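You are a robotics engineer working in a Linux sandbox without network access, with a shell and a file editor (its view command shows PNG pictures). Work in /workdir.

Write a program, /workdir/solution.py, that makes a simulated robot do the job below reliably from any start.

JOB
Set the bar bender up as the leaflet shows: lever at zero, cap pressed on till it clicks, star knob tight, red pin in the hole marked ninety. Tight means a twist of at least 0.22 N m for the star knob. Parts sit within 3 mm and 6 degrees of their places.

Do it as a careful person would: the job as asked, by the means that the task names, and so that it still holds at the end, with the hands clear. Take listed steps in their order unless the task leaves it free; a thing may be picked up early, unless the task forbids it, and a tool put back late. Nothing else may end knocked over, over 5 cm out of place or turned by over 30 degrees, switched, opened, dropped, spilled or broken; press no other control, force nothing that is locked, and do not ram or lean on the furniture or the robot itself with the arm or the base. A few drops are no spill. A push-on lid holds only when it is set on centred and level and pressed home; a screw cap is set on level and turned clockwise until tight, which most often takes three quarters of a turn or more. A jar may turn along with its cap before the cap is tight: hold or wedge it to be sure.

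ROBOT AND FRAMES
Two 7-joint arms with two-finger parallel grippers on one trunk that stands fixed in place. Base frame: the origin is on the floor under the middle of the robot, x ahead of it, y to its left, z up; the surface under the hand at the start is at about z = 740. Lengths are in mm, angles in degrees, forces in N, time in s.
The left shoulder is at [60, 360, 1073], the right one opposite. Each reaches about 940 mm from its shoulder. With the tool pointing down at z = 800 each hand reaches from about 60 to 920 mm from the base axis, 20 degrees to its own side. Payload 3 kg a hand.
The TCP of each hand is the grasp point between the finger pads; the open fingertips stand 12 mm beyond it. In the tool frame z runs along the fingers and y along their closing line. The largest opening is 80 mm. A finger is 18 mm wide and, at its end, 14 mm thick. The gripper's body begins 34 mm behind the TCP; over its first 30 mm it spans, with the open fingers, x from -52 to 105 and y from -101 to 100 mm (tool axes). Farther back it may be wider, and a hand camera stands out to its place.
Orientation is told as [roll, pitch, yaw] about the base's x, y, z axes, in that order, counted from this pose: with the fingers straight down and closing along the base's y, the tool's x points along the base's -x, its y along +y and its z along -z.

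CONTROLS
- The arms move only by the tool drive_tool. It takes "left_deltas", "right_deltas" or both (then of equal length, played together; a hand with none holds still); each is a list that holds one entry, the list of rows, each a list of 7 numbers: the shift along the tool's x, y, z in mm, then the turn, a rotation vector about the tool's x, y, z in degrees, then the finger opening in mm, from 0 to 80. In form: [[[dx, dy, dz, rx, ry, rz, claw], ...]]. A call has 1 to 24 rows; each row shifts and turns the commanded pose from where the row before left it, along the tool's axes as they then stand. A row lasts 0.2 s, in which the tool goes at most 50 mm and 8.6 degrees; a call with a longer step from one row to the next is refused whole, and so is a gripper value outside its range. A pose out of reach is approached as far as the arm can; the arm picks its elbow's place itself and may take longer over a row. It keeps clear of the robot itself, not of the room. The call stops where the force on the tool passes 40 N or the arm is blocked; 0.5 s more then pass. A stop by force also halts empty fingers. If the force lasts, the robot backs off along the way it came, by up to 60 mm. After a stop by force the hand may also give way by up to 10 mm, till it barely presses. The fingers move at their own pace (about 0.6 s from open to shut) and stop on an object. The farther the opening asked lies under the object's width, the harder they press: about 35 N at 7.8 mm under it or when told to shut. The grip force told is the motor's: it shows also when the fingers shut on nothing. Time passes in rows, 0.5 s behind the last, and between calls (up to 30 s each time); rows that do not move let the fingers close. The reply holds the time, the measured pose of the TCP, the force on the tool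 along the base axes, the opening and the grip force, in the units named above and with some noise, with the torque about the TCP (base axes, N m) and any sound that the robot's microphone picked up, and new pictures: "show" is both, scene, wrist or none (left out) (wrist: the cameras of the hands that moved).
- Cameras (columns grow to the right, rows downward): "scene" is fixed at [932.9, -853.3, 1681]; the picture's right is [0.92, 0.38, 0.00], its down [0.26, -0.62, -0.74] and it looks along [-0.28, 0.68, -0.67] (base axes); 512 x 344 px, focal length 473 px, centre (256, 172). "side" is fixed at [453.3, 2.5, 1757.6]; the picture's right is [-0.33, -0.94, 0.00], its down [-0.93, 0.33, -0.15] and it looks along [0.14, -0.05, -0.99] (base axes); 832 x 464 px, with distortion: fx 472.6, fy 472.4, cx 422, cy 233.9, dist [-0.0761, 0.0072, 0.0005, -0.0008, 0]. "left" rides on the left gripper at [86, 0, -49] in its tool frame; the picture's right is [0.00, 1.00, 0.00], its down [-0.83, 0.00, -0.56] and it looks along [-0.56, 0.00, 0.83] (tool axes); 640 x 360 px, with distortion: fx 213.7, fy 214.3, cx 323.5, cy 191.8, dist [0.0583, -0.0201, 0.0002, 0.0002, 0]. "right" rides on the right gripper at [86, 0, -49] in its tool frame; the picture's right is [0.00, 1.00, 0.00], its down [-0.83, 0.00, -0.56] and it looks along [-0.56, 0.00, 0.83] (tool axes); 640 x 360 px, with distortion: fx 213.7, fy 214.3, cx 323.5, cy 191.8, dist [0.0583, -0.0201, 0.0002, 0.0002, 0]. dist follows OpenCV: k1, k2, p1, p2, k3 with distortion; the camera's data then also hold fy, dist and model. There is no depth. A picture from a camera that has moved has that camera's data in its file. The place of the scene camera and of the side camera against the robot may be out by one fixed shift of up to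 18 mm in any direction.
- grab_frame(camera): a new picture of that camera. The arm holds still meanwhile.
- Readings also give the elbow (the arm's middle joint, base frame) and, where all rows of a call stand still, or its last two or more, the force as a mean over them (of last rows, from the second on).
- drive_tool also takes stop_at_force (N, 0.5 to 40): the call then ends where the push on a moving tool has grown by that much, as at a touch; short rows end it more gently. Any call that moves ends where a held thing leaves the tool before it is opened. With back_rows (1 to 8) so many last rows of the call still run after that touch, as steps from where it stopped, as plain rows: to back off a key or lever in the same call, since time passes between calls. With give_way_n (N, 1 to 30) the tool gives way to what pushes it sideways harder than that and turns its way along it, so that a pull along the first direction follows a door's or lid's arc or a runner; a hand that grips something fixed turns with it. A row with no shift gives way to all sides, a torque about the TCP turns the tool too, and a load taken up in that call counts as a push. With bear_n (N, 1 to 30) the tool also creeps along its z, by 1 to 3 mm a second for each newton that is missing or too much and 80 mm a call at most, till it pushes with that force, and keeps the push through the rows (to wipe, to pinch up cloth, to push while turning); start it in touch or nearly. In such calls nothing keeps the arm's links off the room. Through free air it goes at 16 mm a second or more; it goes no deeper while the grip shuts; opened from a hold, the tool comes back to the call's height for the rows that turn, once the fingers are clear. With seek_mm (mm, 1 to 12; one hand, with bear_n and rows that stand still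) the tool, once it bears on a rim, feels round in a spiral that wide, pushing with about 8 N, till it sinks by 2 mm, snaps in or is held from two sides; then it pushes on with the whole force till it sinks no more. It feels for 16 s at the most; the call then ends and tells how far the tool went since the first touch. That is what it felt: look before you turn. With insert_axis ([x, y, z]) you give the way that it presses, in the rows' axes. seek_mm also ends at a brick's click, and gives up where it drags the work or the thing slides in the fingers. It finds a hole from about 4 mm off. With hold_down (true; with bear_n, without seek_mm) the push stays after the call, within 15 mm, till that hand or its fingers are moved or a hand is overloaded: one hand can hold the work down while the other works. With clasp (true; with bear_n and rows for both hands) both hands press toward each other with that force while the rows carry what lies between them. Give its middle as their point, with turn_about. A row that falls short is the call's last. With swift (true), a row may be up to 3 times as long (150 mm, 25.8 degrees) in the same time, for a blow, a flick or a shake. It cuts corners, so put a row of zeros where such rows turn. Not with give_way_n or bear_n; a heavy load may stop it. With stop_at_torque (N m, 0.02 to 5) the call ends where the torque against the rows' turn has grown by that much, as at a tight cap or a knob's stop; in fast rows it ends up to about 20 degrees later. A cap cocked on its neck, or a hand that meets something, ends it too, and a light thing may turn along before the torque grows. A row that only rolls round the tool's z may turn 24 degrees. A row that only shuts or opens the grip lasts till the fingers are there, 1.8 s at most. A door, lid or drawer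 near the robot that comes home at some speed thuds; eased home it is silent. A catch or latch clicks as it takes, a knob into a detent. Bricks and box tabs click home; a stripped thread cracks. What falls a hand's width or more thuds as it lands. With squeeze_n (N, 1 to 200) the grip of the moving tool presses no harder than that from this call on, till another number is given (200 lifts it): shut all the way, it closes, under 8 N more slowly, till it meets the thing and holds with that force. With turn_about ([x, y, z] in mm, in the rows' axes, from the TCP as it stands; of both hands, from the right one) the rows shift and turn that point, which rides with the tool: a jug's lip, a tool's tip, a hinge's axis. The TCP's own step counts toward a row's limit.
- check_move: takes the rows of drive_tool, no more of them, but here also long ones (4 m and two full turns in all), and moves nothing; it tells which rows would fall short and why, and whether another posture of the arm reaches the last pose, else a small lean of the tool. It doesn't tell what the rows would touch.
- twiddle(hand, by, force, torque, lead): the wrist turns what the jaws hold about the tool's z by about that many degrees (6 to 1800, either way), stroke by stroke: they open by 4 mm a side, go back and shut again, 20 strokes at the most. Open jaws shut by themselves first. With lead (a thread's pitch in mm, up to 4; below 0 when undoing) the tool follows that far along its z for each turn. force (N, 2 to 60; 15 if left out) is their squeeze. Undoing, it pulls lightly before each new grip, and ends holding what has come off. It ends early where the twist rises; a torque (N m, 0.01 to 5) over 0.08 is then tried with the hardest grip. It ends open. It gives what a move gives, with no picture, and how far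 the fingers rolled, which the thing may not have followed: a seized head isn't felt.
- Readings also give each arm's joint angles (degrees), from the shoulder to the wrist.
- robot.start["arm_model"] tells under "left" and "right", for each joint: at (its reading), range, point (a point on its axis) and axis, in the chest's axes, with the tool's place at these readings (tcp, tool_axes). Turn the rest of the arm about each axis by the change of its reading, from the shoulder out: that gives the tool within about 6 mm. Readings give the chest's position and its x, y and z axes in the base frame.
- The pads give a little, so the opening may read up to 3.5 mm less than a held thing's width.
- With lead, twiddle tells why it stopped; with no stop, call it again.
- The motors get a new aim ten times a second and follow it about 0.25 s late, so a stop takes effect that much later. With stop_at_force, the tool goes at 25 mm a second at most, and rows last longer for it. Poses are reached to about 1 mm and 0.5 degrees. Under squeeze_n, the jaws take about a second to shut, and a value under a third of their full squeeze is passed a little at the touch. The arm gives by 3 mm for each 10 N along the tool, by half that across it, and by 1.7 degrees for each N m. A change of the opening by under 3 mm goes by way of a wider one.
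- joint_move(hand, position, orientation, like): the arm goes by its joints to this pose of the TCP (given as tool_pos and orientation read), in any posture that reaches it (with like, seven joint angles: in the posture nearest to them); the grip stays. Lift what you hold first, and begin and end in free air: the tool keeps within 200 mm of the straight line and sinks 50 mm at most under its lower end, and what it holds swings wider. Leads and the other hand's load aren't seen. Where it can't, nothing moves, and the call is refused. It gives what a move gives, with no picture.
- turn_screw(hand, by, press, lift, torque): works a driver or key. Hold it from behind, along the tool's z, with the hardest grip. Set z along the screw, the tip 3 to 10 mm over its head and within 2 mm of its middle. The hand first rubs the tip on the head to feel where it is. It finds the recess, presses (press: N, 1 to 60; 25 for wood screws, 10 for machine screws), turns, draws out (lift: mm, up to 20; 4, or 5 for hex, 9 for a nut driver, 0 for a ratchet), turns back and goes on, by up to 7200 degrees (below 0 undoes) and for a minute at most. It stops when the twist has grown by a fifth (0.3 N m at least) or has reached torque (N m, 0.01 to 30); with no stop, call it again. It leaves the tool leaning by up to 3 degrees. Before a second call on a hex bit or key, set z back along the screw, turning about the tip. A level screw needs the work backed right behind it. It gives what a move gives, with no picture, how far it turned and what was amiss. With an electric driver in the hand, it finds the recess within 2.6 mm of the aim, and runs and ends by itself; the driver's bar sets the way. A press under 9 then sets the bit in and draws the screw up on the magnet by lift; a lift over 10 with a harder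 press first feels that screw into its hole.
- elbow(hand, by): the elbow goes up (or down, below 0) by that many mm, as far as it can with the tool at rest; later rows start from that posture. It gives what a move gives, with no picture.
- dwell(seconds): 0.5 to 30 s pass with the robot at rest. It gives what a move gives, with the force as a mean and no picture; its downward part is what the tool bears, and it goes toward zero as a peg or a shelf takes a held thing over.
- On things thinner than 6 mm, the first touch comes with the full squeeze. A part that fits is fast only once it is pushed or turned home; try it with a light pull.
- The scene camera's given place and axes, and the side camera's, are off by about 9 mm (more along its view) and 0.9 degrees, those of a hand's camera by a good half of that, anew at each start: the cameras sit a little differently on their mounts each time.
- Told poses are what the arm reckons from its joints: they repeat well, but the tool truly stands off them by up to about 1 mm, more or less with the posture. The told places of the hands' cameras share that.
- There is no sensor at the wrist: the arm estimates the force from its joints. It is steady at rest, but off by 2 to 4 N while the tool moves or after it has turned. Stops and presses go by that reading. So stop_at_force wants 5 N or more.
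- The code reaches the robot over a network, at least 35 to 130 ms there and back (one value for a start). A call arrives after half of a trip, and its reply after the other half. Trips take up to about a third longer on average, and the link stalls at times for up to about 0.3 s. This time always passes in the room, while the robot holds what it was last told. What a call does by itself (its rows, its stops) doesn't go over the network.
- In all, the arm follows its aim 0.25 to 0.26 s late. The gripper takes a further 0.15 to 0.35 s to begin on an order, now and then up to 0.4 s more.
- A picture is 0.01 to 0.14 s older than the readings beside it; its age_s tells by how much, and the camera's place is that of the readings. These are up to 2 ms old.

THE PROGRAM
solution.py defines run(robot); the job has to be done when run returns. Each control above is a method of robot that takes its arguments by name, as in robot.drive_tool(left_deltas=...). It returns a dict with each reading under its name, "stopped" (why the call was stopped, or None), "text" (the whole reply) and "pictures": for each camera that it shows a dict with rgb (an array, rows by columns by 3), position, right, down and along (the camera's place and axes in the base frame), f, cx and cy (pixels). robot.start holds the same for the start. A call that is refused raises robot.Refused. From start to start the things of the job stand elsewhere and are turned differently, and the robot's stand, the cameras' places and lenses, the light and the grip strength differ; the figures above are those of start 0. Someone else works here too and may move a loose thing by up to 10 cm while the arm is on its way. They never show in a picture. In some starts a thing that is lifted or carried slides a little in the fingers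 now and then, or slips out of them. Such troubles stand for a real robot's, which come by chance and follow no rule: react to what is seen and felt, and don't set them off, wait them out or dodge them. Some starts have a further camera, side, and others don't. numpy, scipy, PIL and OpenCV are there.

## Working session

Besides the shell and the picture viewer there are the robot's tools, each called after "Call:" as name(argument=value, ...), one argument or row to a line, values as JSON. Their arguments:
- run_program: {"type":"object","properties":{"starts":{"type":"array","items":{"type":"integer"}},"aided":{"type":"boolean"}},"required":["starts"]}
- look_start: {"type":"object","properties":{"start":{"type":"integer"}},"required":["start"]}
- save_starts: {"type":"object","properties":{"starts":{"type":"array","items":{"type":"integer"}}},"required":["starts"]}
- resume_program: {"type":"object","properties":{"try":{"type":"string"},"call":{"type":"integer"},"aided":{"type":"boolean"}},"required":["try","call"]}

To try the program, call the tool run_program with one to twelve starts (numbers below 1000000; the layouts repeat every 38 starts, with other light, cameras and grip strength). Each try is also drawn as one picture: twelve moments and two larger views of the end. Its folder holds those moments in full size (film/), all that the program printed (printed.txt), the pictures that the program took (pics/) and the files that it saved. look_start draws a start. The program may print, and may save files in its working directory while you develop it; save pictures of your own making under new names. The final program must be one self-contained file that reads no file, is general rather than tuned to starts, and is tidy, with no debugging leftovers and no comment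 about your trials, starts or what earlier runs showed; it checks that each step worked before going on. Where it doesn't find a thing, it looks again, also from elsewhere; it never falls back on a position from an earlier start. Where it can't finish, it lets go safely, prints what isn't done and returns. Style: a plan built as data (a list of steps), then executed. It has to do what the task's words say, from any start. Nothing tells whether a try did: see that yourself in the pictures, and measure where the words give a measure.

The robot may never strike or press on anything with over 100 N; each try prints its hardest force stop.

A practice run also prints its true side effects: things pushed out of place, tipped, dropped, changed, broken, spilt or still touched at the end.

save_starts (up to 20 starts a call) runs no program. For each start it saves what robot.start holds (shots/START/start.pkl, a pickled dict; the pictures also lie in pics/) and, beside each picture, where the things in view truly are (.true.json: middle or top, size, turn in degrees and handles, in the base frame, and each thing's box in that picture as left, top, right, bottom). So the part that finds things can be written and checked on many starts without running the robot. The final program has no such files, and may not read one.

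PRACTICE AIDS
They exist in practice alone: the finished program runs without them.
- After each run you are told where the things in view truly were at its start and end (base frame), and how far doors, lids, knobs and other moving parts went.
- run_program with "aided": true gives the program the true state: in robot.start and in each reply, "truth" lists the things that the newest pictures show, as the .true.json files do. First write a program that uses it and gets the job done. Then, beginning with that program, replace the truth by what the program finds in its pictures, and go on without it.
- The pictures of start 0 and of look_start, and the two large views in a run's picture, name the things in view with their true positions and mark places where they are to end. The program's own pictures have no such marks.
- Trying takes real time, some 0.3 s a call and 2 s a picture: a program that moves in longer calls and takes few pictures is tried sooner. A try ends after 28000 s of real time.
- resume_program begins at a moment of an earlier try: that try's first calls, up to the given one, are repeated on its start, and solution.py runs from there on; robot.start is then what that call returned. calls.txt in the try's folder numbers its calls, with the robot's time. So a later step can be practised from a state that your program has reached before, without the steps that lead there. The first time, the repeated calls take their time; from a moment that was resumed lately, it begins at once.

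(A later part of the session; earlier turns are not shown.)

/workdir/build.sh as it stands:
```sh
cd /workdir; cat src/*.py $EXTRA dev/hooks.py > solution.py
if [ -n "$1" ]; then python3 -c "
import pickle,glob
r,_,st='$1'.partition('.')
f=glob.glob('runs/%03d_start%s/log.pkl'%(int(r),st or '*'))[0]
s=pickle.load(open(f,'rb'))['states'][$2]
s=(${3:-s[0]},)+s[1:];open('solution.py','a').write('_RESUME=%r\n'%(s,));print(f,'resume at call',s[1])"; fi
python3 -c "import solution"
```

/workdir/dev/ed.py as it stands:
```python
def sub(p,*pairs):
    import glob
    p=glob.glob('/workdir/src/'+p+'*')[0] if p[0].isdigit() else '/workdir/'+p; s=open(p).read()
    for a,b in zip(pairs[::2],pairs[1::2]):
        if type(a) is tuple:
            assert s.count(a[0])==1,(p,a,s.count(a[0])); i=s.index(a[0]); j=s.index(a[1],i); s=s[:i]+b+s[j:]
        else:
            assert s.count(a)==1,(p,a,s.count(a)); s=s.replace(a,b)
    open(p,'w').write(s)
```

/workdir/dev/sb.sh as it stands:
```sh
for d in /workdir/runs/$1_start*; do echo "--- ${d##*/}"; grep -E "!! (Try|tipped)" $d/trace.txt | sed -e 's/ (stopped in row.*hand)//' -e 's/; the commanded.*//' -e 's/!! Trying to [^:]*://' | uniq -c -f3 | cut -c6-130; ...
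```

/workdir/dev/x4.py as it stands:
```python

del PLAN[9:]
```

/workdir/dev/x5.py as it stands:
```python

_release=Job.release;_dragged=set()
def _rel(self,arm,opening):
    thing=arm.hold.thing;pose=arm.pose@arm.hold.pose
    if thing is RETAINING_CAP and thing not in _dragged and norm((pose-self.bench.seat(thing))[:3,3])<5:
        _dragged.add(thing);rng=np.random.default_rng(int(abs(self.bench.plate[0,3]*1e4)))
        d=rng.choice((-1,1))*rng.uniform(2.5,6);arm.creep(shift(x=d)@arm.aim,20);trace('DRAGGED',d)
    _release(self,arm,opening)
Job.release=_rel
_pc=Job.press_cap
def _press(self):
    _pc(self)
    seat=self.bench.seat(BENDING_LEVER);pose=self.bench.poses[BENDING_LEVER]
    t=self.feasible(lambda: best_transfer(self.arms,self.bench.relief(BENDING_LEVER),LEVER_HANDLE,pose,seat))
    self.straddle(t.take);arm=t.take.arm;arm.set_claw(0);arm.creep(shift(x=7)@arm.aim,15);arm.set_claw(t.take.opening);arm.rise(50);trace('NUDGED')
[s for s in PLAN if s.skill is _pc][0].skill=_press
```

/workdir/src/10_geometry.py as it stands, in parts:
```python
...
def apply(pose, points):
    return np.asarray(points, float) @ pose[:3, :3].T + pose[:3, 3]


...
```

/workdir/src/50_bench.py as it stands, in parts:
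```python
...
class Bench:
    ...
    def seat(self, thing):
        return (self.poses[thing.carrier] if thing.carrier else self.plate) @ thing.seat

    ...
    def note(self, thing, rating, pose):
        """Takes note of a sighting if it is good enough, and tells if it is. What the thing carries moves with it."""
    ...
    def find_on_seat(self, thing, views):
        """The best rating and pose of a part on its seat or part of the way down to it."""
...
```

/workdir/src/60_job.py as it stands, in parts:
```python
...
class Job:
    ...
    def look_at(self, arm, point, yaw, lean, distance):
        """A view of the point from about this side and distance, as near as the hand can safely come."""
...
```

```bash
cd /workdir && sh dev/sb.sh 036; for s in 114 116 121 127; do echo "-- $s"; sed -n '/DRAGGED/,/== step 15/p' runs/036_start$s/trace.txt | grep -E "DRAG|NUDG|on seat (retain|bend)|find|!!|swung|heard" | cut -c1-135; done
```

```text
--- 036_start114
 1 282s c115 v34  the retaining cap is not seen in its place.
 1 870s c325 v76  stopped in row 20 (right hand): the held thing left the tool
--- 036_start116
 1 319s c140 v36  the forming roll is not seen where it was.
--- 036_start121
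 1 145s c44 v18  the bending lever or a thing beside it lies differently now.
 1 279s c117 v35  the retaining cap is not seen in its place.
--- 036_start127
-- 114
261s c106 v30 DRAGGED 4.80
266s c109 v31 on seat retaining cap 0.19 0.15 [-0.02 0.01 1.02 0 0 0] E[-4.3 -0.1 -0.8]
272s c111 v32 on seat retaining cap 0.19 0.60 [4.38 0.18 1.49 0.78 0.57 0] E[0.2 0.0 -0.4]
278s c113 v33 on seat retaining cap 0.17 0.56 [4.38 0.12 1.43 0.80 0.45 0] E[0.1 -0.1 -0.4]
282s c115 v34 on seat retaining cap 0.16 0.55 [4.32 -0.11 1.50 -0.56 0.91 -0.00] E[0.1 -0.1 -0.3 tilt 1/0]
282s c115 v34 !! Trying to put the cap on the stud: the retaining cap is not seen in its place.
292s c119 v36 find retaining cap 0.37 <709.7 -72.1 799.6 yaw -170.5 tilt 73> True E[-0.1 1.0 0.8 tilt 72/0]
292s c119 v36 on seat retaining cap 0.16 0.55 [4.62 0.18 0.77 -0.06 0.59 0] E[0.4 0.1 -1.1]
308s c123 v38 find retaining cap 0.15 <675.6 -137.0 766.6 yaw -179.7 tilt 90> True E[-27.0 -70.9 -34.4 tilt 90/0]
308s c123 v38 on seat retaining cap 0.24 0.61 [3.94 -0.17 1.90 -1.48 -0.21 0] E[-0.4 -0.1 0.1 tilt 1/0]
325s c127 v40 find retaining cap 0.25 <689.4 -134.6 766.6 yaw 13.8 tilt 90> True E[-28.0 -68.3 -34.4 tilt 90/0]
325s c127 v40 on seat retaining cap 0.18 0.56 [4.47 0.05 0.80 0 0.20 0] E[0.2 -0.0 -1.0]
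346s c133 v42 find retaining cap 0.00 None True 
346s c133 v42 on seat retaining cap 0.13 0.13 [-0.02 -0.02 0.11 0 0 0] E[-4.3 -0.1 -1.7]
363s c139 v44 find retaining cap 0.16 <680.8 -128.7 766.6 yaw 86.5 tilt 90> True E[-30.6 -69.9 -34.4 tilt 90/0]
363s c139 v44 on seat retaining cap 0.39 0.44 [-5.51 -0.97 4.56 2.73 -12.76 -0.27] E[-11.4 -1.4 2.5 tilt 13/0]
378s c143 v46 find retaining cap 0.76 <709.8 -66.0 792.9 yaw 60.7 tilt 2> True E[0.0 0.0 -0.8 tilt 1/0]
378s c143 v46 on seat retaining cap 0.17 0.63 [4.31 0.14 1.11 0.33 -0.32 0] E[-0.0 0.0 -0.7]
388s c146 v48 on seat bending lever 0.86 0.66 [-0.05 0 0 0 0 5.31] E[0.3 -0.7 0.3 yaw 0.4]
405s c156 v48 swung [-0.28 -0.61 0.26 0.10 -0.30 -0.19] [1.90 0 0.40]
414s c160 v50 on seat bending lever 0.85 0.66 [-0.08 0.04 0 0 0 0.02] E[0.4 -0.2 0.3 yaw 0.1]
414s c160 v50 !! The lever stands 0.0 degrees from zero.
420s c163 v52 on seat bending lever 0.83 0.66 [-0.31 0.10 0 0 0 -0.02] E[0.1 -0.1 0.3 yaw 0.1]
420s c163 v52 !! The lever stands 0.0 degrees from zero.
432s c167 v52   * drive_tool {'stop_at_force': 32}  {'heard': 'snap'} [-8.3, -6.0, 17.9] [0.05, 0.2, -0.01] 0.00
436s c170 v53 on seat retaining cap 0.84 0.67 [0.10 -0.12 0.26 0 0 0] E[0.1 -0.2 -0.6]
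436s c170 v53 !! The cap has clicked.
453s c181 v53 NUDGED
567s c248 v67 on seat bending lever 0.84 0.64 [-0.03 -0.00 0 0 0 1.81] E[-0.2 -0.1 0.3 yaw -0.1]
583s c258 v67 swung [-0.10 -0.30 0.06 -0.20 -0.10 -0.09] [-0.60 -2.20 0.50]
592s c262 v69 on seat bending lever 0.81 0.62 [-0.05 0.02 0 0 0 0.13] E[0.6 -0.2 0.3 yaw 0.2]
592s c262 v69 !! The lever stands 0.1 degrees from zero.
805s c289 v70 !! The knob stands a twist of at least 0.43 N m.
-- 116
250s c102 v30 DRAGGED 3.19
255s c105 v31 on seat retaining cap 0.92 0.73 [0.13 -0.08 1.75 0 0 0] E[-0.0 0.7 -0.2]
269s c111 v33 on seat bending lever 0.85 0.66 [0.27 0.04 0 0 0 -0.19] E[-0.2 -0.3 0.1 yaw -0.2]
269s c111 v33 !! The lever stands 0.2 degrees from zero.
281s c115 v33   * drive_tool {'stop_at_force': 32}  {'heard': 'snap'} [-9.9, -3.7, 19.8] [-0.1, 0.26, -0.09] 0.00
286s c118 v34 on seat retaining cap 0.78 0.61 [0.23 -0.09 1.66 0 0 0] E[0.3 0.6 -0.3]
286s c118 v34 !! The cap has clicked.
303s c129 v34 NUDGED
319s c140 v36 find forming roll 0.15 <631.5 66.6 739.6 yaw 0.0> False E[-110.5 -27.4 -0.4]
319s c140 v36 !! Trying to put the forming roll on the post: the forming roll is not seen where it was.
329s c144 v38 find forming roll 0.70 <741.7 94.7 739.6 yaw 0.0> True E[-0.3 0.7 -0.4]
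353s c148 v40 find forming roll 0.70 <741.5 94.6 739.6 yaw 0.0> True E[-0.5 0.6 -0.4]
379s c153 v42 on seat bending lever 0.84 0.67 [0.33 0.08 0 0 0 1.89] E[0.7 -0.2 0.1 yaw -0.2]
395s c163 v42 swung [-0.04 -0.01 0.36 0.10 0 -0.16] [0.70 1.30 -0.40]
404s c167 v44 on seat bending lever 0.86 0.68 [0.16 0.18 0 0 0 0.10] E[0.2 -0.2 0.1 yaw 0.1]
404s c167 v44 !! The lever stands 0.1 degrees from zero.
529s c238 v58 on seat bending lever 0.81 0.63 [0.15 0.02 0 0 0 0.15] E[0.3 -0.3 0.1 yaw 0.1]
529s c238 v58 !! The lever stands 0.1 degrees from zero.
731s c264 v59 !! The knob stands a twist of at least 0.56 N m.
-- 121
259s c108 v31 DRAGGED -5.21
263s c111 v32 on seat retaining cap 0.26 0.74 [-2.74 -0.52 1.38 -0.50 -2.28 0.01] E[0.3 0.1 -0.4 tilt 2/0]
269s c113 v33 on seat retaining cap 0.27 0.69 [-3.20 -0.62 1.59 -2.90 -1.32 0.04] E[0.0 0.3 -0.2 tilt 3/0]
274s c115 v34 on seat retaining cap 0.27 0.69 [-3.62 -0.04 2.05 -0.12 -0.01 0] E[-0.2 0.5 0.3]
279s c117 v35 on seat retaining cap 0.32 0.69 [-3.63 0.01 2.07 -0.21 -0.04 0] E[-0.3 0.6 0.3]
279s c117 v35 !! Trying to put the cap on the stud: the retaining cap is not seen in its place.
289s c121 v37 find retaining cap 0.79 <752.3 -17.5 792.7 yaw 29.7 tilt 5> True E[0.1 0.1 -0.9 tilt 4/0]
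289s c121 v37 on seat retaining cap 0.31 0.68 [-3.25 -0.61 1.10 -1.75 -0.89 0.01] E[0.0 0.2 -0.7 tilt 1/0]
298s c124 v39 on seat bending lever 0.82 0.65 [-0.55 0.13 0 0 0 -3.73] E[0.8 0.1 0.3 yaw 0.3]
321s c136 v39 swung [0.75 -0.22 0.26 0.20 0.10 0.10] [-1.10 0.80 -0.80]
329s c140 v41 on seat bending lever 0.87 0.66 [-0.16 0.06 0 0 0 0.21] E[0.5 -0.2 0.3 yaw 0.2]
329s c140 v41 !! The lever stands 0.2 degrees from zero.
335s c143 v43 on seat bending lever 0.86 0.67 [-0.16 0.08 0 0 0 0.22] E[0.6 -0.2 0.3 yaw 0.2]
335s c143 v43 !! The lever stands 0.2 degrees from zero.
348s c147 v43   * drive_tool {'stop_at_force': 32}  {'heard': 'snap'} [-4.5, -3.3, 15.2] [0.02, 0.2, 0.07] 0.00
352s c150 v44 on seat retaining cap 0.86 0.66 [0 -0.04 0.06 0 0 0] E[0.3 -0.2 -0.7]
352s c150 v44 !! The cap has clicked.
369s c161 v44 NUDGED
478s c227 v58 on seat bending lever 0.84 0.65 [-0.08 0.06 0 0 0 2.15] E[0.2 -0.1 0.3 yaw 0.2]
502s c239 v58 swung [-0.12 -0.49 0.86 0 -0.10 -0.00] [0.20 -1.90 -0.10]
511s c243 v60 on seat bending lever 0.80 0.61 [-0.09 0.10 0 0 0 0.10] E[0.4 -0.1 0.3 yaw 0.1]
511s c243 v60 !! The lever stands 0.1 degrees from zero.
723s c271 v61 !! The knob stands a twist of at least 0.34 N m.
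-- 127
253s c102 v30 DRAGGED -3.69
257s c105 v31 on seat retaining cap 0.87 0.68 [0.14 0.19 0.75 0 0 0] E[0.2 0.0 -1.3]
262s c108 v33 on seat bending lever 0.87 0.69 [-0.48 0.14 0 0 0 0.18] E[-0.2 0.2 0.0 yaw 0.2]
262s c108 v33 !! The lever stands 0.2 degrees from zero.
284s c114 v33   * drive_tool {'stop_at_force': 32}  {'heard': 'snap'} [-8.6, -5.3, 18.0] [-0.06, 0.15, 0.06] 0.00
288s c117 v34 on seat retaining cap 0.85 0.64 [0.05 -0.01 1.24 0 0 0] E[-0.4 0.1 -0.8]
288s c117 v34 !! The cap has clicked.
305s c128 v34 NUDGED
417s c194 v48 on seat bending lever 0.85 0.65 [-0.13 0.02 0 0 0 1.96] E[-0.5 0.1 0.0 yaw -0.0]
441s c206 v48 swung [-0.41 -0.13 0.62 0.30 0.30 -0.34] [0.50 0.30 3.30]
450s c210 v50 on seat bending lever 0.83 0.66 [0.06 0.07 0 0 0 -0.23] E[-0.4 0.1 0.0 yaw -0.2]
450s c210 v50 !! The lever stands 0.2 degrees from zero.
667s c236 v51 !! The knob stands a twist of at least 0.36 N m.
```

```bash
cd /workdir/dev && python3 - <<'EOF'
from ed import sub
sub('60','''                views.append(self.look_at(arm, apply(bench.seat(thing), thing.pinch), *sides.pop(0), 190))
''','''                views.append(self.look_at(arm, apply(bench.seat(thing), thing.pinch), *sides.pop(0), 190))
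                if thing.carrier:  # which may have turned, and the seat with it
                    bench.note(thing.carrier, *bench.find_on_seat(thing.carrier, views))
''')
EOF
cd .. && EXTRA="dev/x5.py dev/x4.py" sh build.sh 36.114 7
```

```text
runs/036_start114/log.pkl resume at call 84
```

Call:
resume_program(
  try="036_start114",
  call=84,
  aided=true,
)

```text
start 114: the program ran to its end; ended at 314 s after 46 calls; force stops 0; side effects: none; picture: runs/037_start114/film.png
truly, at the start (base frame, mm): bending lever middle [625.0, -267.0, 762.0], turned 11.0 degrees; counter roller middle [702.0, 167.0, 753.0], turned -43.0 degrees; forming roll middle [851.0, 225.0, 753.0], turned -112.0 degrees; nylon washer middle [555.0, 23.0, 744.0], turned -157.0 degrees; stop block middle [534.0, -75.0, 758.0], turned 88.0 degrees; angle pin middle [824.0, -286.0, 768.0], turned -168.0 degrees; retaining cap middle [613.0, 143.0, 747.0], turned 89.0 degrees; star knob middle [815.0, 139.0, 754.0], turned -99.0 degrees; pin block middle [755.0, -370.0, 755.0], turned -90.0 degrees
truly, at the end (base frame, mm): bending lever middle [705.0, -126.0, 778.0], turned -90.0 degrees; counter roller middle [705.0, -66.0, 779.0], turned -43.0 degrees; forming roll middle [851.0, 225.0, 753.0], turned -112.0 degrees; nylon washer middle [555.0, 23.0, 744.0], turned -157.0 degrees; stop block middle [534.0, -75.0, 758.0], turned 88.0 degrees; angle pin middle [824.0, -286.0, 768.0], turned -168.0 degrees; retaining cap middle [705.0, -66.0, 801.0], turned 86.0 degrees; star knob middle [815.0, 139.0, 754.0], turned -99.0 degrees
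The bar bender is set up.
real 110 cpu 15 MB 157 setbacks 0
```

```bash
cd /workdir && sed -n '/DRAGGED/,$p' runs/037_start114/trace.txt | cut -c1-135; python3 dev/final.py && python3 -c "import solution" && cp solution.py dev/final_candidate_3.py; grep -n "#" solution.py | grep -v "# -----" | cut -c1-150
```

```text
261s c106 v2 DRAGGED 4.80
267s c109 v3 on seat retaining cap 0.20 0.61 [3.13 -1.04 2.86 3.31 -1.94 -0.06] E[-0.4 -1.5 1.0 tilt 3/0]
272s c111 v4 on seat bending lever 0.78 0.59 [0.09 -0.05 0 0 0 4.14] E[0.2 0.0 0.3 yaw 0.2]
272s c111 v4 on seat retaining cap 0.78 0.59 [0.25 -0.13 1.43 0 0 0] E[0.1 -0.3 -0.4]
272s c111 v4 == step 8 see that the lever is at zero before the cap is pressed
281s c114 v6 on seat bending lever 0.85 0.66 [-0.05 0.01 0 0 0 4.16] E[0.1 0.1 0.3 yaw 0.2]
281s c114 v6 plan right 2.01 <718.9 -204.2 771.8 yaw 94.2 lean 0 v> 42 <705.6 -204.7 771.8 yaw 90.1 lean 0 v>
297s c124 v6 swung [0.22 -0.12 -0.14 0.20 0 0.01] [-1.00 -1.80 0.40]
306s c128 v8 on seat bending lever 0.86 0.67 [-0.35 0.02 0 0 0 0.19] E[0.5 -0.2 0.3 yaw 0.3]
306s c128 v8 !! The lever stands 0.2 degrees from zero.
306s c128 v8 == step 9 take the hands away
314s c130 v8 !! The bar bender is set up.
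314s c130 v8 !! real 110 cpu 15 MB 157
unused local find_fixture score
unused local find_fixture score
unused [] lines 1996 long []
95:DULL = ("white", "pale", "black", "shade")  # colours that may not stand out against the plate
96:MIRRORING = {"pale": "odd", "brass": "odd", "black": "dark"}  # how shiny faces look unless they face up
199:        self.spin = spin  # how far it may have rolled about its own axis, however it lies
342:    rests: list                 # upright first, then as it may lie after a fall
343:    pinch: tuple = None         # where the middle of the pads goes
344:    grips: tuple = ()           # the hand's yaws against the part, each with the width between the pads
345:    seat: np.ndarray = None     # its pose on its carrier
346:    carrier: "Thing" = None     # the plate, if none is named
347:    alike: range = range(1)     # turns that leave it as good as the same
348:    entry: float = 0.0          # height over its seat at which the close fit begins
349:    proud: float = 0.0          # height over its seat at which it rests till it is pressed or screwed home
350:    seek: float = 4.0           # how widely it may be rubbed round to find the fit
351:    steady: float = 45.0        # greatest tilt from which it settles upright
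417:CONTRASTS = np.array([(0.25, 0.5, 0.25), (1.5, -1.5, 0), (0, -1, 1)])  # brightness, red and blue against green
865:EASY_RANGES = ((-85, 85), (-80, 80), (-75, 75), (10, 170), (-100, 100), (-25, 170))  # of the first six joints
876:    spare: float  # how much farther out or in the wrist could go
877:    bend: float   # how much the hand could straighten before the wrist would have to flip over
878:    roll: float   # of the last joint, from the middle of its range
1071:OPEN_TABLE = (500, 0, TABLE_Z)  # where both hands work with ease
1280:    pose: np.ndarray  # in the tool's frame
1388:    leans.add(righting - math.copysign(88, righting))  # lays it flat
1470:AT_ZERO = 1.1  # degrees, which put the middle of the lever 2 mm off
1678:        least = take.width / 2 if take.pinch.cost else take.width - 4.5  # a makeshift pinch may turn the part
1777:                if thing.carrier:  # which may have turned, and the seat with it
1815:                self.zero_lever(AT_ZERO)  # a part that has fallen or jammed may have pushed it round
1858:                arm.creep(shift(*(arm.aim - arm.pose)[:2, 3]) @ arm.aim, 15)  # makes up for the arm's give
1983:        except Exception as trouble:  # whatever it is, the hands must still be emptied and taken away
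```

Call:
run_program(
  starts=[20,21,22,23,24,25,26,27,28,29,30,31],
)

```text
start 20: the program ran to its end; ended at 684 s after 258 calls; force stops 0; side effects: none; picture: runs/038_start20/film.png
truly, at the start (base frame, mm): bending lever middle [542.0, -235.0, 762.0], turned -2.0 degrees; counter roller middle [794.0, 331.0, 753.0], turned -76.0 degrees; forming roll middle [483.0, 82.0, 753.0], turned 162.0 degrees; nylon washer middle [729.0, 207.0, 744.0], turned -86.0 degrees; stop block middle [598.0, -449.0, 758.0], turned -63.0 degrees; angle pin middle [774.0, -309.0, 768.0], turned -148.0 degrees; retaining cap middle [500.0, 199.0, 747.0], turned 66.0 degrees; star knob middle [625.0, 230.0, 754.0], turned -121.0 degrees; leaflet middle [930.0, 167.0, 873.0], turned -90.0 degrees; pin block middle [705.0, -320.0, 755.0], turned -90.0 degrees
truly, at the end (base frame, mm): bending lever middle [655.0, -76.0, 778.0], turned -90.0 degrees; counter roller middle [655.0, -16.0, 779.0], turned -96.0 degrees; forming roll middle [655.0, 30.0, 779.0], turned 161.0 degrees; nylon washer middle [655.0, 31.0, 796.0], turned -86.0 degrees; stop block middle [597.0, -13.0, 774.0], turned 90.0 degrees; angle pin middle [722.0, 51.0, 768.0], turned -148.0 degrees; retaining cap middle [655.0, -17.0, 801.0], turned 68.0 degrees; star knob middle [655.0, 30.0, 815.0], turned -138.0 degrees
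The lever stands 0.0 degrees from zero.
The lever stands 0.1 degrees from zero.
The cap has clicked.
The lever stands 0.1 degrees from zero.
The knob stands a twist of at least 0.38 N m.
The lever stands 0.1 degrees from zero.
The bar bender is set up.

start 21: the program ran to its end; ended at 720 s after 270 calls; force stops 0; side effects: none; picture: runs/038_start21/film.png
truly, at the start (base frame, mm): bending lever middle [681.0, -182.0, 762.0], turned -14.0 degrees; counter roller middle [664.0, 263.0, 753.0], turned 22.0 degrees; forming roll middle [607.0, 346.0, 753.0], turned 120.0 degrees; nylon washer middle [823.0, 353.0, 744.0], turned 39.0 degrees; stop block middle [630.0, -289.0, 758.0], turned -174.0 degrees; angle pin middle [769.0, -264.0, 768.0], turned 75.0 degrees; retaining cap middle [447.0, 97.0, 747.0], turned 81.0 degrees; star knob middle [771.0, 230.0, 754.0], turned 70.0 degrees; pin block middle [705.0, -320.0, 755.0], turned -90.0 degrees
truly, at the end (base frame, mm): bending lever middle [655.0, -76.0, 778.0], turned -90.0 degrees; counter roller middle [655.0, -16.0, 779.0], turned 22.0 degrees; forming roll middle [655.0, 31.0, 779.0], turned 120.0 degrees; nylon washer middle [655.0, 31.0, 796.0], turned 9.0 degrees; stop block middle [597.0, -12.0, 774.0], turned -90.0 degrees; angle pin middle [722.0, 50.0, 768.0], turned 75.0 degrees; retaining cap middle [655.0, -16.0, 801.0], turned 78.0 degrees; star knob middle [655.0, 30.0, 815.0], turned 48.0 degrees
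The lever stands 0.0 degrees from zero.
The lever stands 0.1 degrees from zero.
The cap has clicked.
The lever stands 0.1 degrees from zero.
The knob stands a twist of at least 0.44 N m.
The lever stands 0.2 degrees from zero.
The bar bender is set up.

start 22: the program ran to its end; ended at 769 s after 285 calls; force stops 0; side effects: none; picture: runs/038_start22/film.png
truly, at the start (base frame, mm): bending lever middle [731.0, -143.0, 762.0], turned 5.0 degrees; counter roller middle [732.0, 413.0, 753.0], turned 102.0 degrees; forming roll middle [578.0, 330.0, 753.0], turned 3.0 degrees; nylon washer middle [841.0, 349.0, 744.0], turned -36.0 degrees; stop block middle [668.0, -242.0, 758.0], turned -41.0 degrees; angle pin middle [741.0, -247.0, 768.0], turned -160.0 degrees; retaining cap middle [757.0, 233.0, 747.0], turned 54.0 degrees; star knob middle [711.0, 305.0, 754.0], turned 91.0 degrees; pin block middle [805.0, -270.0, 755.0], turned -90.0 degrees
truly, at the end (base frame, mm): bending lever middle [755.0, -26.0, 778.0], turned -90.0 degrees; counter roller middle [755.0, 34.0, 779.0], turned 102.0 degrees; forming roll middle [755.0, 81.0, 779.0], turned 2.0 degrees; nylon washer middle [755.0, 81.0, 796.0], turned -36.0 degrees; stop block middle [697.0, 37.0, 774.0], turned 90.0 degrees; angle pin middle [822.0, 100.0, 768.0], turned -119.0 degrees; retaining cap middle [755.0, 33.0, 801.0], turned 54.0 degrees; star knob middle [755.0, 80.0, 815.0], turned 70.0 degrees
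The lever stands 0.1 degrees from zero.
The lever stands 0.1 degrees from zero.
The cap has clicked.
The lever stands 0.0 degrees from zero.
The knob stands a twist of at least 0.30 N m.
The lever stands 0.1 degrees from zero.
The lever stands 0.0 degrees from zero.
The bar bender is set up.

start 23: the program ran to its end; ended at 796 s after 300 calls; force stops 0; side effects: none; picture: runs/038_start23/film.png
truly, at the start (base frame, mm): bending lever middle [641.0, -99.0, 762.0], turned -20.0 degrees; counter roller middle [498.0, 147.0, 753.0], turned -134.0 degrees; forming roll middle [453.0, 401.0, 753.0], turned -55.0 degrees; nylon washer middle [535.0, 210.0, 744.0], turned -150.0 degrees; stop block middle [743.0, -333.0, 758.0], turned -15.0 degrees; angle pin middle [866.0, -101.0, 768.0], turned 54.0 degrees; retaining cap middle [515.0, 308.0, 747.0], turned -13.0 degrees; star knob middle [828.0, 466.0, 754.0], turned 140.0 degrees; pin block middle [755.0, -220.0, 755.0], turned -90.0 degrees
truly, at the end (base frame, mm): bending lever middle [705.0, 24.0, 778.0], turned -90.0 degrees; counter roller middle [706.0, 84.0, 779.0], turned -124.0 degrees; forming roll middle [705.0, 131.0, 779.0], turned -55.0 degrees; nylon washer middle [705.0, 131.0, 796.0], turned -149.0 degrees; stop block middle [647.0, 87.0, 774.0], turned 90.0 degrees; angle pin middle [771.0, 151.0, 768.0], turned -175.0 degrees; retaining cap middle [705.0, 83.0, 800.0], turned -11.0 degrees; star knob middle [705.0, 130.0, 815.0], turned 121.0 degrees
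The lever stands 0.1 degrees from zero.
The lever stands 0.0 degrees from zero.
The cap has clicked.
The lever stands 0.1 degrees from zero.
The knob stands a twist of at least 0.34 N m.
The lever stands 0.1 degrees from zero.
The lever stands 0.1 degrees from zero.
The bar bender is set up.

start 24: the program ran to its end; ended at 734 s after 283 calls; force stops 0; side effects: none; picture: runs/038_start24/film.png
truly, at the start (base frame, mm): bending lever middle [629.0, -245.0, 762.0], turned -16.0 degrees; counter roller middle [595.0, 143.0, 753.0], turned 153.0 degrees; forming roll middle [895.0, 313.0, 753.0], turned 170.0 degrees; nylon washer middle [647.0, 240.0, 744.0], turned -172.0 degrees; stop block middle [549.0, -423.0, 758.0], turned 175.0 degrees; angle pin middle [807.0, -414.0, 768.0], turned 99.0 degrees; retaining cap middle [445.0, 127.0, 747.0], turned 148.0 degrees; star knob middle [763.0, 357.0, 754.0], turned 105.0 degrees; pin block middle [705.0, -370.0, 755.0], turned -90.0 degrees
truly, at the end (base frame, mm): bending lever middle [655.0, -127.0, 778.0], turned -90.0 degrees; counter roller middle [655.0, -67.0, 779.0], turned 133.0 degrees; forming roll middle [655.0, -19.0, 779.0], turned 90.0 degrees; nylon washer middle [655.0, -20.0, 796.0], turned -173.0 degrees; stop block middle [597.0, -63.0, 774.0], turned -90.0 degrees; angle pin middle [722.0, 1.0, 768.0], turned 99.0 degrees; retaining cap middle [656.0, -67.0, 801.0], turned 145.0 degrees; star knob middle [655.0, -20.0, 815.0], turned 84.0 degrees
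The lever stands 0.1 degrees from zero.
Trying to put the cap on the stud: the retaining cap or a thing beside it lies differently now.
The lever stands 0.0 degrees from zero.
The cap has clicked.
The lever stands 0.1 degrees from zero.
The knob stands a twist of at least 0.34 N m.
The lever stands 0.2 degrees from zero.
The bar bender is set up.

start 25: the program ran to its end; ended at 1525 s after 580 calls; force stops 0; side effects: none; picture: runs/038_start25/film.png
truly, at the start (base frame, mm): bending lever middle [599.0, -298.0, 762.0], turned -23.0 degrees; counter roller middle [674.0, 221.0, 753.0], turned 108.0 degrees; forming roll middle [817.0, 207.0, 753.0], turned -90.0 degrees; nylon washer middle [783.0, 303.0, 744.0], turned -15.0 degrees; stop block middle [472.0, -474.0, 758.0], turned 151.0 degrees; angle pin middle [857.0, -362.0, 768.0], turned -143.0 degrees; retaining cap middle [601.0, 327.0, 747.0], turned -31.0 degrees; star knob middle [661.0, 144.0, 754.0], turned 23.0 degrees; pin block middle [705.0, -420.0, 755.0], turned -90.0 degrees
truly, at the end (base frame, mm): bending lever middle [655.0, -176.0, 778.0], turned -90.0 degrees; counter roller middle [655.0, -116.0, 779.0], turned -14.0 degrees; forming roll middle [655.0, -70.0, 779.0], turned -90.0 degrees; nylon washer middle [655.0, -70.0, 796.0], turned -23.0 degrees; stop block middle [597.0, -113.0, 774.0], turned -90.0 degrees; angle pin middle [722.0, -49.0, 768.0], turned -52.0 degrees; retaining cap middle [655.0, -117.0, 800.0], turned -30.0 degrees; star knob middle [655.0, -70.0, 815.0], turned -3.0 degrees
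The lever stands 0.4 degrees from zero.
Trying to put the counter roller on the lever's stud: the counter roller or a thing beside it lies differently now.
Trying to put the counter roller on the lever's stud: stopped in row 22 (left hand): the held thing left the tool; the commanded pose is now the measured one.
The lever stands 0.5 degrees from zero.
The lever stands 0.6 degrees from zero.
The lever stands 0.5 degrees from zero.
The lever stands 0.5 degrees from zero.
The lever stands 0.4 degrees from zero.
Trying to put the counter roller on the lever's stud: the fingers can't get at the counter roller.
The lever stands 0.5 degrees from zero.
The lever stands 0.5 degrees from zero.
The lever stands 0.5 degrees from zero.
The lever stands 0.5 degrees from zero.
The lever stands 0.5 degrees from zero.
The lever stands 0.5 degrees from zero.
The lever stands 0.5 degrees from zero.
The lever stands 0.5 degrees from zero.
The cap has clicked.
The lever stands 0.2 degrees from zero.
The knob stands a twist of at least 0.30 N m.
The lever stands 0.3 degrees from zero.
The lever stands 0.3 degrees from zero.
The bar bender is set up.

start 26: the program ran to its end; ended at 1042 s after 393 calls; force stops 0; side effects: none; picture: runs/038_start26/film.png
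truly, at the start (base frame, mm): bending lever middle [643.0, -241.0, 762.0], turned 3.0 degrees; counter roller middle [608.0, 140.0, 753.0], turned 70.0 degrees; forming roll middle [591.0, 329.0, 753.0], turned 179.0 degrees; nylon washer middle [761.0, 326.0, 744.0], turned 172.0 degrees; stop block middle [859.0, -228.0, 758.0], turned 2.0 degrees; angle pin middle [814.0, -334.0, 768.0], turned 58.0 degrees; retaining cap middle [663.0, 207.0, 747.0], turned -166.0 degrees; star knob middle [831.0, 231.0, 754.0], turned 154.0 degrees; pin block middle [755.0, -370.0, 755.0], turned -90.0 degrees
truly, at the end (base frame, mm): bending lever middle [704.0, -127.0, 778.0], turned -90.0 degrees; counter roller middle [705.0, -67.0, 779.0], turned 42.0 degrees; forming roll middle [705.0, -20.0, 779.0], turned 178.0 degrees; nylon washer middle [705.0, -19.0, 796.0], turned 172.0 degrees; stop block middle [647.0, -62.0, 774.0], turned -90.0 degrees; angle pin middle [772.0, 0.0, 768.0], turned 58.0 degrees; retaining cap middle [705.0, -67.0, 800.0], turned -166.0 degrees; star knob middle [705.0, -20.0, 815.0], turned 131.0 degrees
The lever stands 0.2 degrees from zero.
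Trying to put the counter roller on the lever's stud: stopped in row 9 (right hand): the held thing left the tool; the commanded pose is now the measured one.
The lever stands 0.3 degrees from zero.
The lever stands 0.3 degrees from zero.
The cap has clicked.
The lever stands 0.2 degrees from zero.
The knob stands a twist of at least 0.31 N m.
The lever stands 0.3 degrees from zero.
Trying to put the stop block on its dowels: the stop block is not in the fingers as it was.
The lever stands 0.3 degrees from zero.
The lever stands 0.2 degrees from zero.
The lever stands 0.3 degrees from zero.
The lever stands 0.2 degrees from zero.
The bar bender is set up.

start 27: the program ran to its end; ended at 739 s after 269 calls; force stops 0; side effects: none; picture: runs/038_start27/film.png
truly, at the start (base frame, mm): bending lever middle [610.0, -289.0, 762.0], turned 4.0 degrees; counter roller middle [525.0, -25.0, 753.0], turned -135.0 degrees; forming roll middle [594.0, 328.0, 753.0], turned 157.0 degrees; nylon washer middle [354.0, 197.0, 744.0], turned 29.0 degrees; stop block middle [509.0, -173.0, 758.0], turned 131.0 degrees; angle pin middle [636.0, -443.0, 768.0], turned -75.0 degrees; retaining cap middle [389.0, 123.0, 747.0], turned 115.0 degrees; star knob middle [696.0, 176.0, 754.0], turned -96.0 degrees; pin block middle [705.0, -370.0, 755.0], turned -90.0 degrees; leaflet middle [902.0, -64.0, 873.0], turned -103.0 degrees
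truly, at the end (base frame, mm): bending lever middle [654.0, -126.0, 778.0], turned -91.0 degrees; counter roller middle [655.0, -66.0, 779.0], turned 174.0 degrees; forming roll middle [655.0, -19.0, 779.0], turned 157.0 degrees; nylon washer middle [655.0, -20.0, 796.0], turned 28.0 degrees; stop block middle [597.0, -63.0, 774.0], turned 90.0 degrees; angle pin middle [722.0, 1.0, 768.0], turned -76.0 degrees; retaining cap middle [655.0, -67.0, 800.0], turned 114.0 degrees; star knob middle [655.0, -20.0, 815.0], turned -119.0 degrees
The lever stands 0.5 degrees from zero.
The lever stands 0.5 degrees from zero.
The cap has clicked.
The lever stands 0.3 degrees from zero.
The knob stands a twist of at least 0.30 N m.
The lever stands 0.5 degrees from zero.
The bar bender is set up.

start 28: the program ran to its end; ended at 1577 s after 413 calls; force stops 0; side effects: none; picture: runs/038_start28/film.png
truly, at the start (base frame, mm): bending lever middle [718.0, -181.0, 762.0], turned 2.0 degrees; counter roller middle [447.0, 210.0, 753.0], turned 17.0 degrees; forming roll middle [468.0, 27.0, 753.0], turned -76.0 degrees; nylon washer middle [569.0, 338.0, 744.0], turned -146.0 degrees; stop block middle [558.0, -139.0, 758.0], turned -4.0 degrees; angle pin middle [893.0, -210.0, 768.0], turned 113.0 degrees; retaining cap middle [689.0, 393.0, 747.0], turned 174.0 degrees; star knob middle [675.0, 310.0, 754.0], turned -84.0 degrees; pin block middle [705.0, -270.0, 755.0], turned -90.0 degrees; leaflet middle [891.0, 199.0, 873.0], turned -76.0 degrees
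truly, at the end (base frame, mm): bending lever middle [655.0, -26.0, 778.0], turned -90.0 degrees; counter roller middle [655.0, 33.0, 779.0], turned 17.0 degrees; forming roll middle [655.0, 80.0, 779.0], turned -78.0 degrees; nylon washer middle [655.0, 80.0, 796.0], turned -142.0 degrees; stop block middle [597.0, 37.0, 774.0], turned -90.0 degrees; angle pin middle [722.0, 101.0, 768.0], turned 134.0 degrees; retaining cap middle [655.0, 33.0, 800.0], turned 173.0 degrees; star knob middle [655.0, 80.0, 815.0], turned 70.0 degrees
The lever stands 0.4 degrees from zero.
The lever stands 0.3 degrees from zero.
The cap has clicked.
Trying to put the star knob on the post: stopped in row 9 (left hand): the held thing left the tool; the commanded pose is now the measured one.
The lever stands 0.1 degrees from zero.
Trying to put the star knob on the post: stopped in row 24 (left hand): the held thing left the tool; the commanded pose is now the measured one.
The lever stands 0.3 degrees from zero.
The lever stands 0.3 degrees from zero.
The knob stands a twist of at least 0.44 N m.
Trying to put the red pin in the hole marked 90: stopped in row 16 (right hand): the held thing left the tool; the commanded pose is now the measured one.
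The lever stands 0.0 degrees from zero.
The lever stands 0.0 degrees from zero.
The bar bender is set up.

start 29: the program ran to its end; ended at 831 s after 304 calls; force stops 0; side effects: none; picture: runs/038_start29/film.png
truly, at the start (base frame, mm): bending lever middle [704.0, -197.0, 762.0], turned -4.0 degrees; counter roller middle [441.0, 100.0, 753.0], turned -50.0 degrees; forming roll middle [513.0, 245.0, 753.0], turned -176.0 degrees; nylon washer middle [715.0, 399.0, 744.0], turned -107.0 degrees; stop block middle [623.0, -112.0, 758.0], turned 23.0 degrees; angle pin middle [770.0, -279.0, 768.0], turned -122.0 degrees; retaining cap middle [572.0, 398.0, 747.0], turned -155.0 degrees; star knob middle [742.0, 255.0, 754.0], turned 49.0 degrees; pin block middle [705.0, -270.0, 755.0], turned -90.0 degrees
truly, at the end (base frame, mm): bending lever middle [654.0, -26.0, 778.0], turned -90.0 degrees; counter roller middle [654.0, 34.0, 779.0], turned -51.0 degrees; forming roll middle [655.0, 80.0, 779.0], turned -176.0 degrees; nylon washer middle [655.0, 80.0, 796.0], turned -107.0 degrees; stop block middle [597.0, 38.0, 774.0], turned -90.0 degrees; angle pin middle [722.0, 101.0, 768.0], turned -82.0 degrees; retaining cap middle [655.0, 33.0, 801.0], turned -156.0 degrees; star knob middle [655.0, 80.0, 815.0], turned 29.0 degrees
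The lever stands 0.2 degrees from zero.
The lever stands 0.1 degrees from zero.
The cap has clicked.
The lever stands 0.1 degrees from zero.
The knob stands a twist of at least 0.48 N m.
The lever stands 0.4 degrees from zero.
The lever stands 0.3 degrees from zero.
The bar bender is set up.

start 30: the program ran to its end; ended at 702 s after 263 calls; force stops 0; side effects: none; picture: runs/038_start30/film.png
truly, at the start (base frame, mm): bending lever middle [516.0, -199.0, 762.0], turned -10.0 degrees; counter roller middle [498.0, 45.0, 753.0], turned 90.0 degrees; forming roll middle [710.0, 153.0, 753.0], turned -127.0 degrees; nylon washer middle [676.0, 385.0, 744.0], turned -74.0 degrees; stop block middle [566.0, -358.0, 758.0], turned 110.0 degrees; angle pin middle [744.0, -215.0, 768.0], turned 150.0 degrees; retaining cap middle [559.0, 260.0, 747.0], turned -139.0 degrees; star knob middle [787.0, 182.0, 754.0], turned -15.0 degrees; pin block middle [705.0, -370.0, 755.0], turned -90.0 degrees
truly, at the end (base frame, mm): bending lever middle [655.0, -126.0, 778.0], turned -90.0 degrees; counter roller middle [656.0, -66.0, 779.0], turned 90.0 degrees; forming roll middle [655.0, -19.0, 779.0], turned -117.0 degrees; nylon washer middle [655.0, -19.0, 796.0], turned -73.0 degrees; stop block middle [597.0, -62.0, 774.0], turned -90.0 degrees; angle pin middle [722.0, 1.0, 768.0], turned 150.0 degrees; retaining cap middle [655.0, -66.0, 800.0], turned -139.0 degrees; star knob middle [655.0, -20.0, 815.0], turned -43.0 degrees
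The lever stands 0.1 degrees from zero.
The lever stands 0.1 degrees from zero.
The cap has clicked.
The lever stands 0.2 degrees from zero.
The knob stands a twist of at least 0.28 N m.
The lever stands 0.1 degrees from zero.
The bar bender is set up.

start 31: the program ran to its end; ended at 814 s after 297 calls; force stops 0; side effects: none; picture: runs/038_start31/film.png
truly, at the start (base frame, mm): bending lever middle [623.0, -270.0, 762.0], turned 1.0 degrees; counter roller middle [591.0, 407.0, 753.0], turned 89.0 degrees; forming roll middle [690.0, 217.0, 753.0], turned -39.0 degrees; nylon washer middle [500.0, 115.0, 744.0], turned 102.0 degrees; stop block middle [455.0, -75.0, 758.0], turned -25.0 degrees; angle pin middle [566.0, -396.0, 768.0], turned 146.0 degrees; retaining cap middle [499.0, 248.0, 747.0], turned 159.0 degrees; star knob middle [871.0, 242.0, 754.0], turned 51.0 degrees; pin block middle [705.0, -370.0, 755.0], turned -90.0 degrees
truly, at the end (base frame, mm): bending lever middle [655.0, -126.0, 778.0], turned -90.0 degrees; counter roller middle [655.0, -67.0, 779.0], turned 88.0 degrees; forming roll middle [655.0, -20.0, 779.0], turned -39.0 degrees; nylon washer middle [655.0, -20.0, 796.0], turned 102.0 degrees; stop block middle [597.0, -62.0, 774.0], turned -90.0 degrees; angle pin middle [722.0, 1.0, 768.0], turned 146.0 degrees; retaining cap middle [655.0, -67.0, 800.0], turned 163.0 degrees; star knob middle [655.0, -20.0, 815.0], turned 37.0 degrees
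The lever stands 0.0 degrees from zero.
The lever stands 0.4 degrees from zero.
The cap has clicked.
Trying to put the star knob on the post: the star knob or a thing beside it lies differently now.
The lever stands 0.5 degrees from zero.
The knob stands a twist of at least 0.28 N m.
Trying to put the stop block on its dowels: stopped in row 8 (left hand): the held thing left the tool; the commanded pose is now the measured one.
The lever stands 0.5 degrees from zero.
The lever stands 0.5 degrees from zero.
The bar bender is set up.
```

```bash
cd /workdir; ls runs/038_start25 runs/038_start25/film; head -c 600 runs/038_start25/calls.txt; echo; grep -il "thud\|crack\|pop" runs/038_*/*.txt; cat > dev/last.py <<'EOF'
import glob,sys,cv2,numpy as np
ims=[]
for d in sorted(sum((glob.glob(f'/workdir/runs/{r}_start*') for r in sys.argv[1:]),[])):
    f=sorted(glob.glob(d+'/pics/*.png'),key=lambda f:int(f.split('/')[-1].split('_')[0]))[-1]
    im=cv2.imread(f)[::-1,::-1][60:290,190:450];im=cv2.resize(im,None,fx=1.5,fy=1.5,interpolation=cv2.INTER_CUBIC)
    cv2.putText(im,d.split('_')[-1],(3,16),0,.55,(0,255,255),1);ims.append(im)
while len(ims)%4: ims.append(ims[0]*0)
cv2.imwrite('/workdir/v/last.png',np.vstack([np.hstack(ims[i:i+4]) for i in range(0,len(ims),4)]))
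EOF
python3 dev/last.py 038
```

```text
runs/038_start25:
calls.txt
film
film.png
pics
printed.txt
solution.py

runs/038_start25/film:
00_0s.png
01_58s.png
02_97s.png
03_172s.png
04_245s.png
05_348s.png
06_494s.png
07_698s.png
08_970s.png
09_1132s.png
10_1363s.png
11_1525s.png
1 18.4 s drive_tool
2 19.6 s joint_move
3 23.0 s drive_tool
4 23.9 s drive_tool
5 27.5 s drive_tool
6 28.5 s drive_tool
7 32.1 s drive_tool
8 33.0 s drive_tool
9 36.0 s drive_tool
10 37.0 s drive_tool
11 40.6 s drive_tool
12 41.5 s drive_tool
13 47.3 s drive_tool
14 48.3 s drive_tool
15 49.2 s drive_tool
16 58.4 s drive_tool
17 59.4 s drive_tool
18 62.4 s drive_tool
19 63.3 s drive_tool
20 67.2 s drive_tool
21 68.0 s joint_move
22 72.6 s drive_tool
23 73.6 s drive_tool
24 77.2 s drive_tool
25 78.1 s drive_tool
26 81.8 s drive_tool
27 82.7 s drive_tool
28 85.7 s drive_tool
29 86.7 s drive_tool
```

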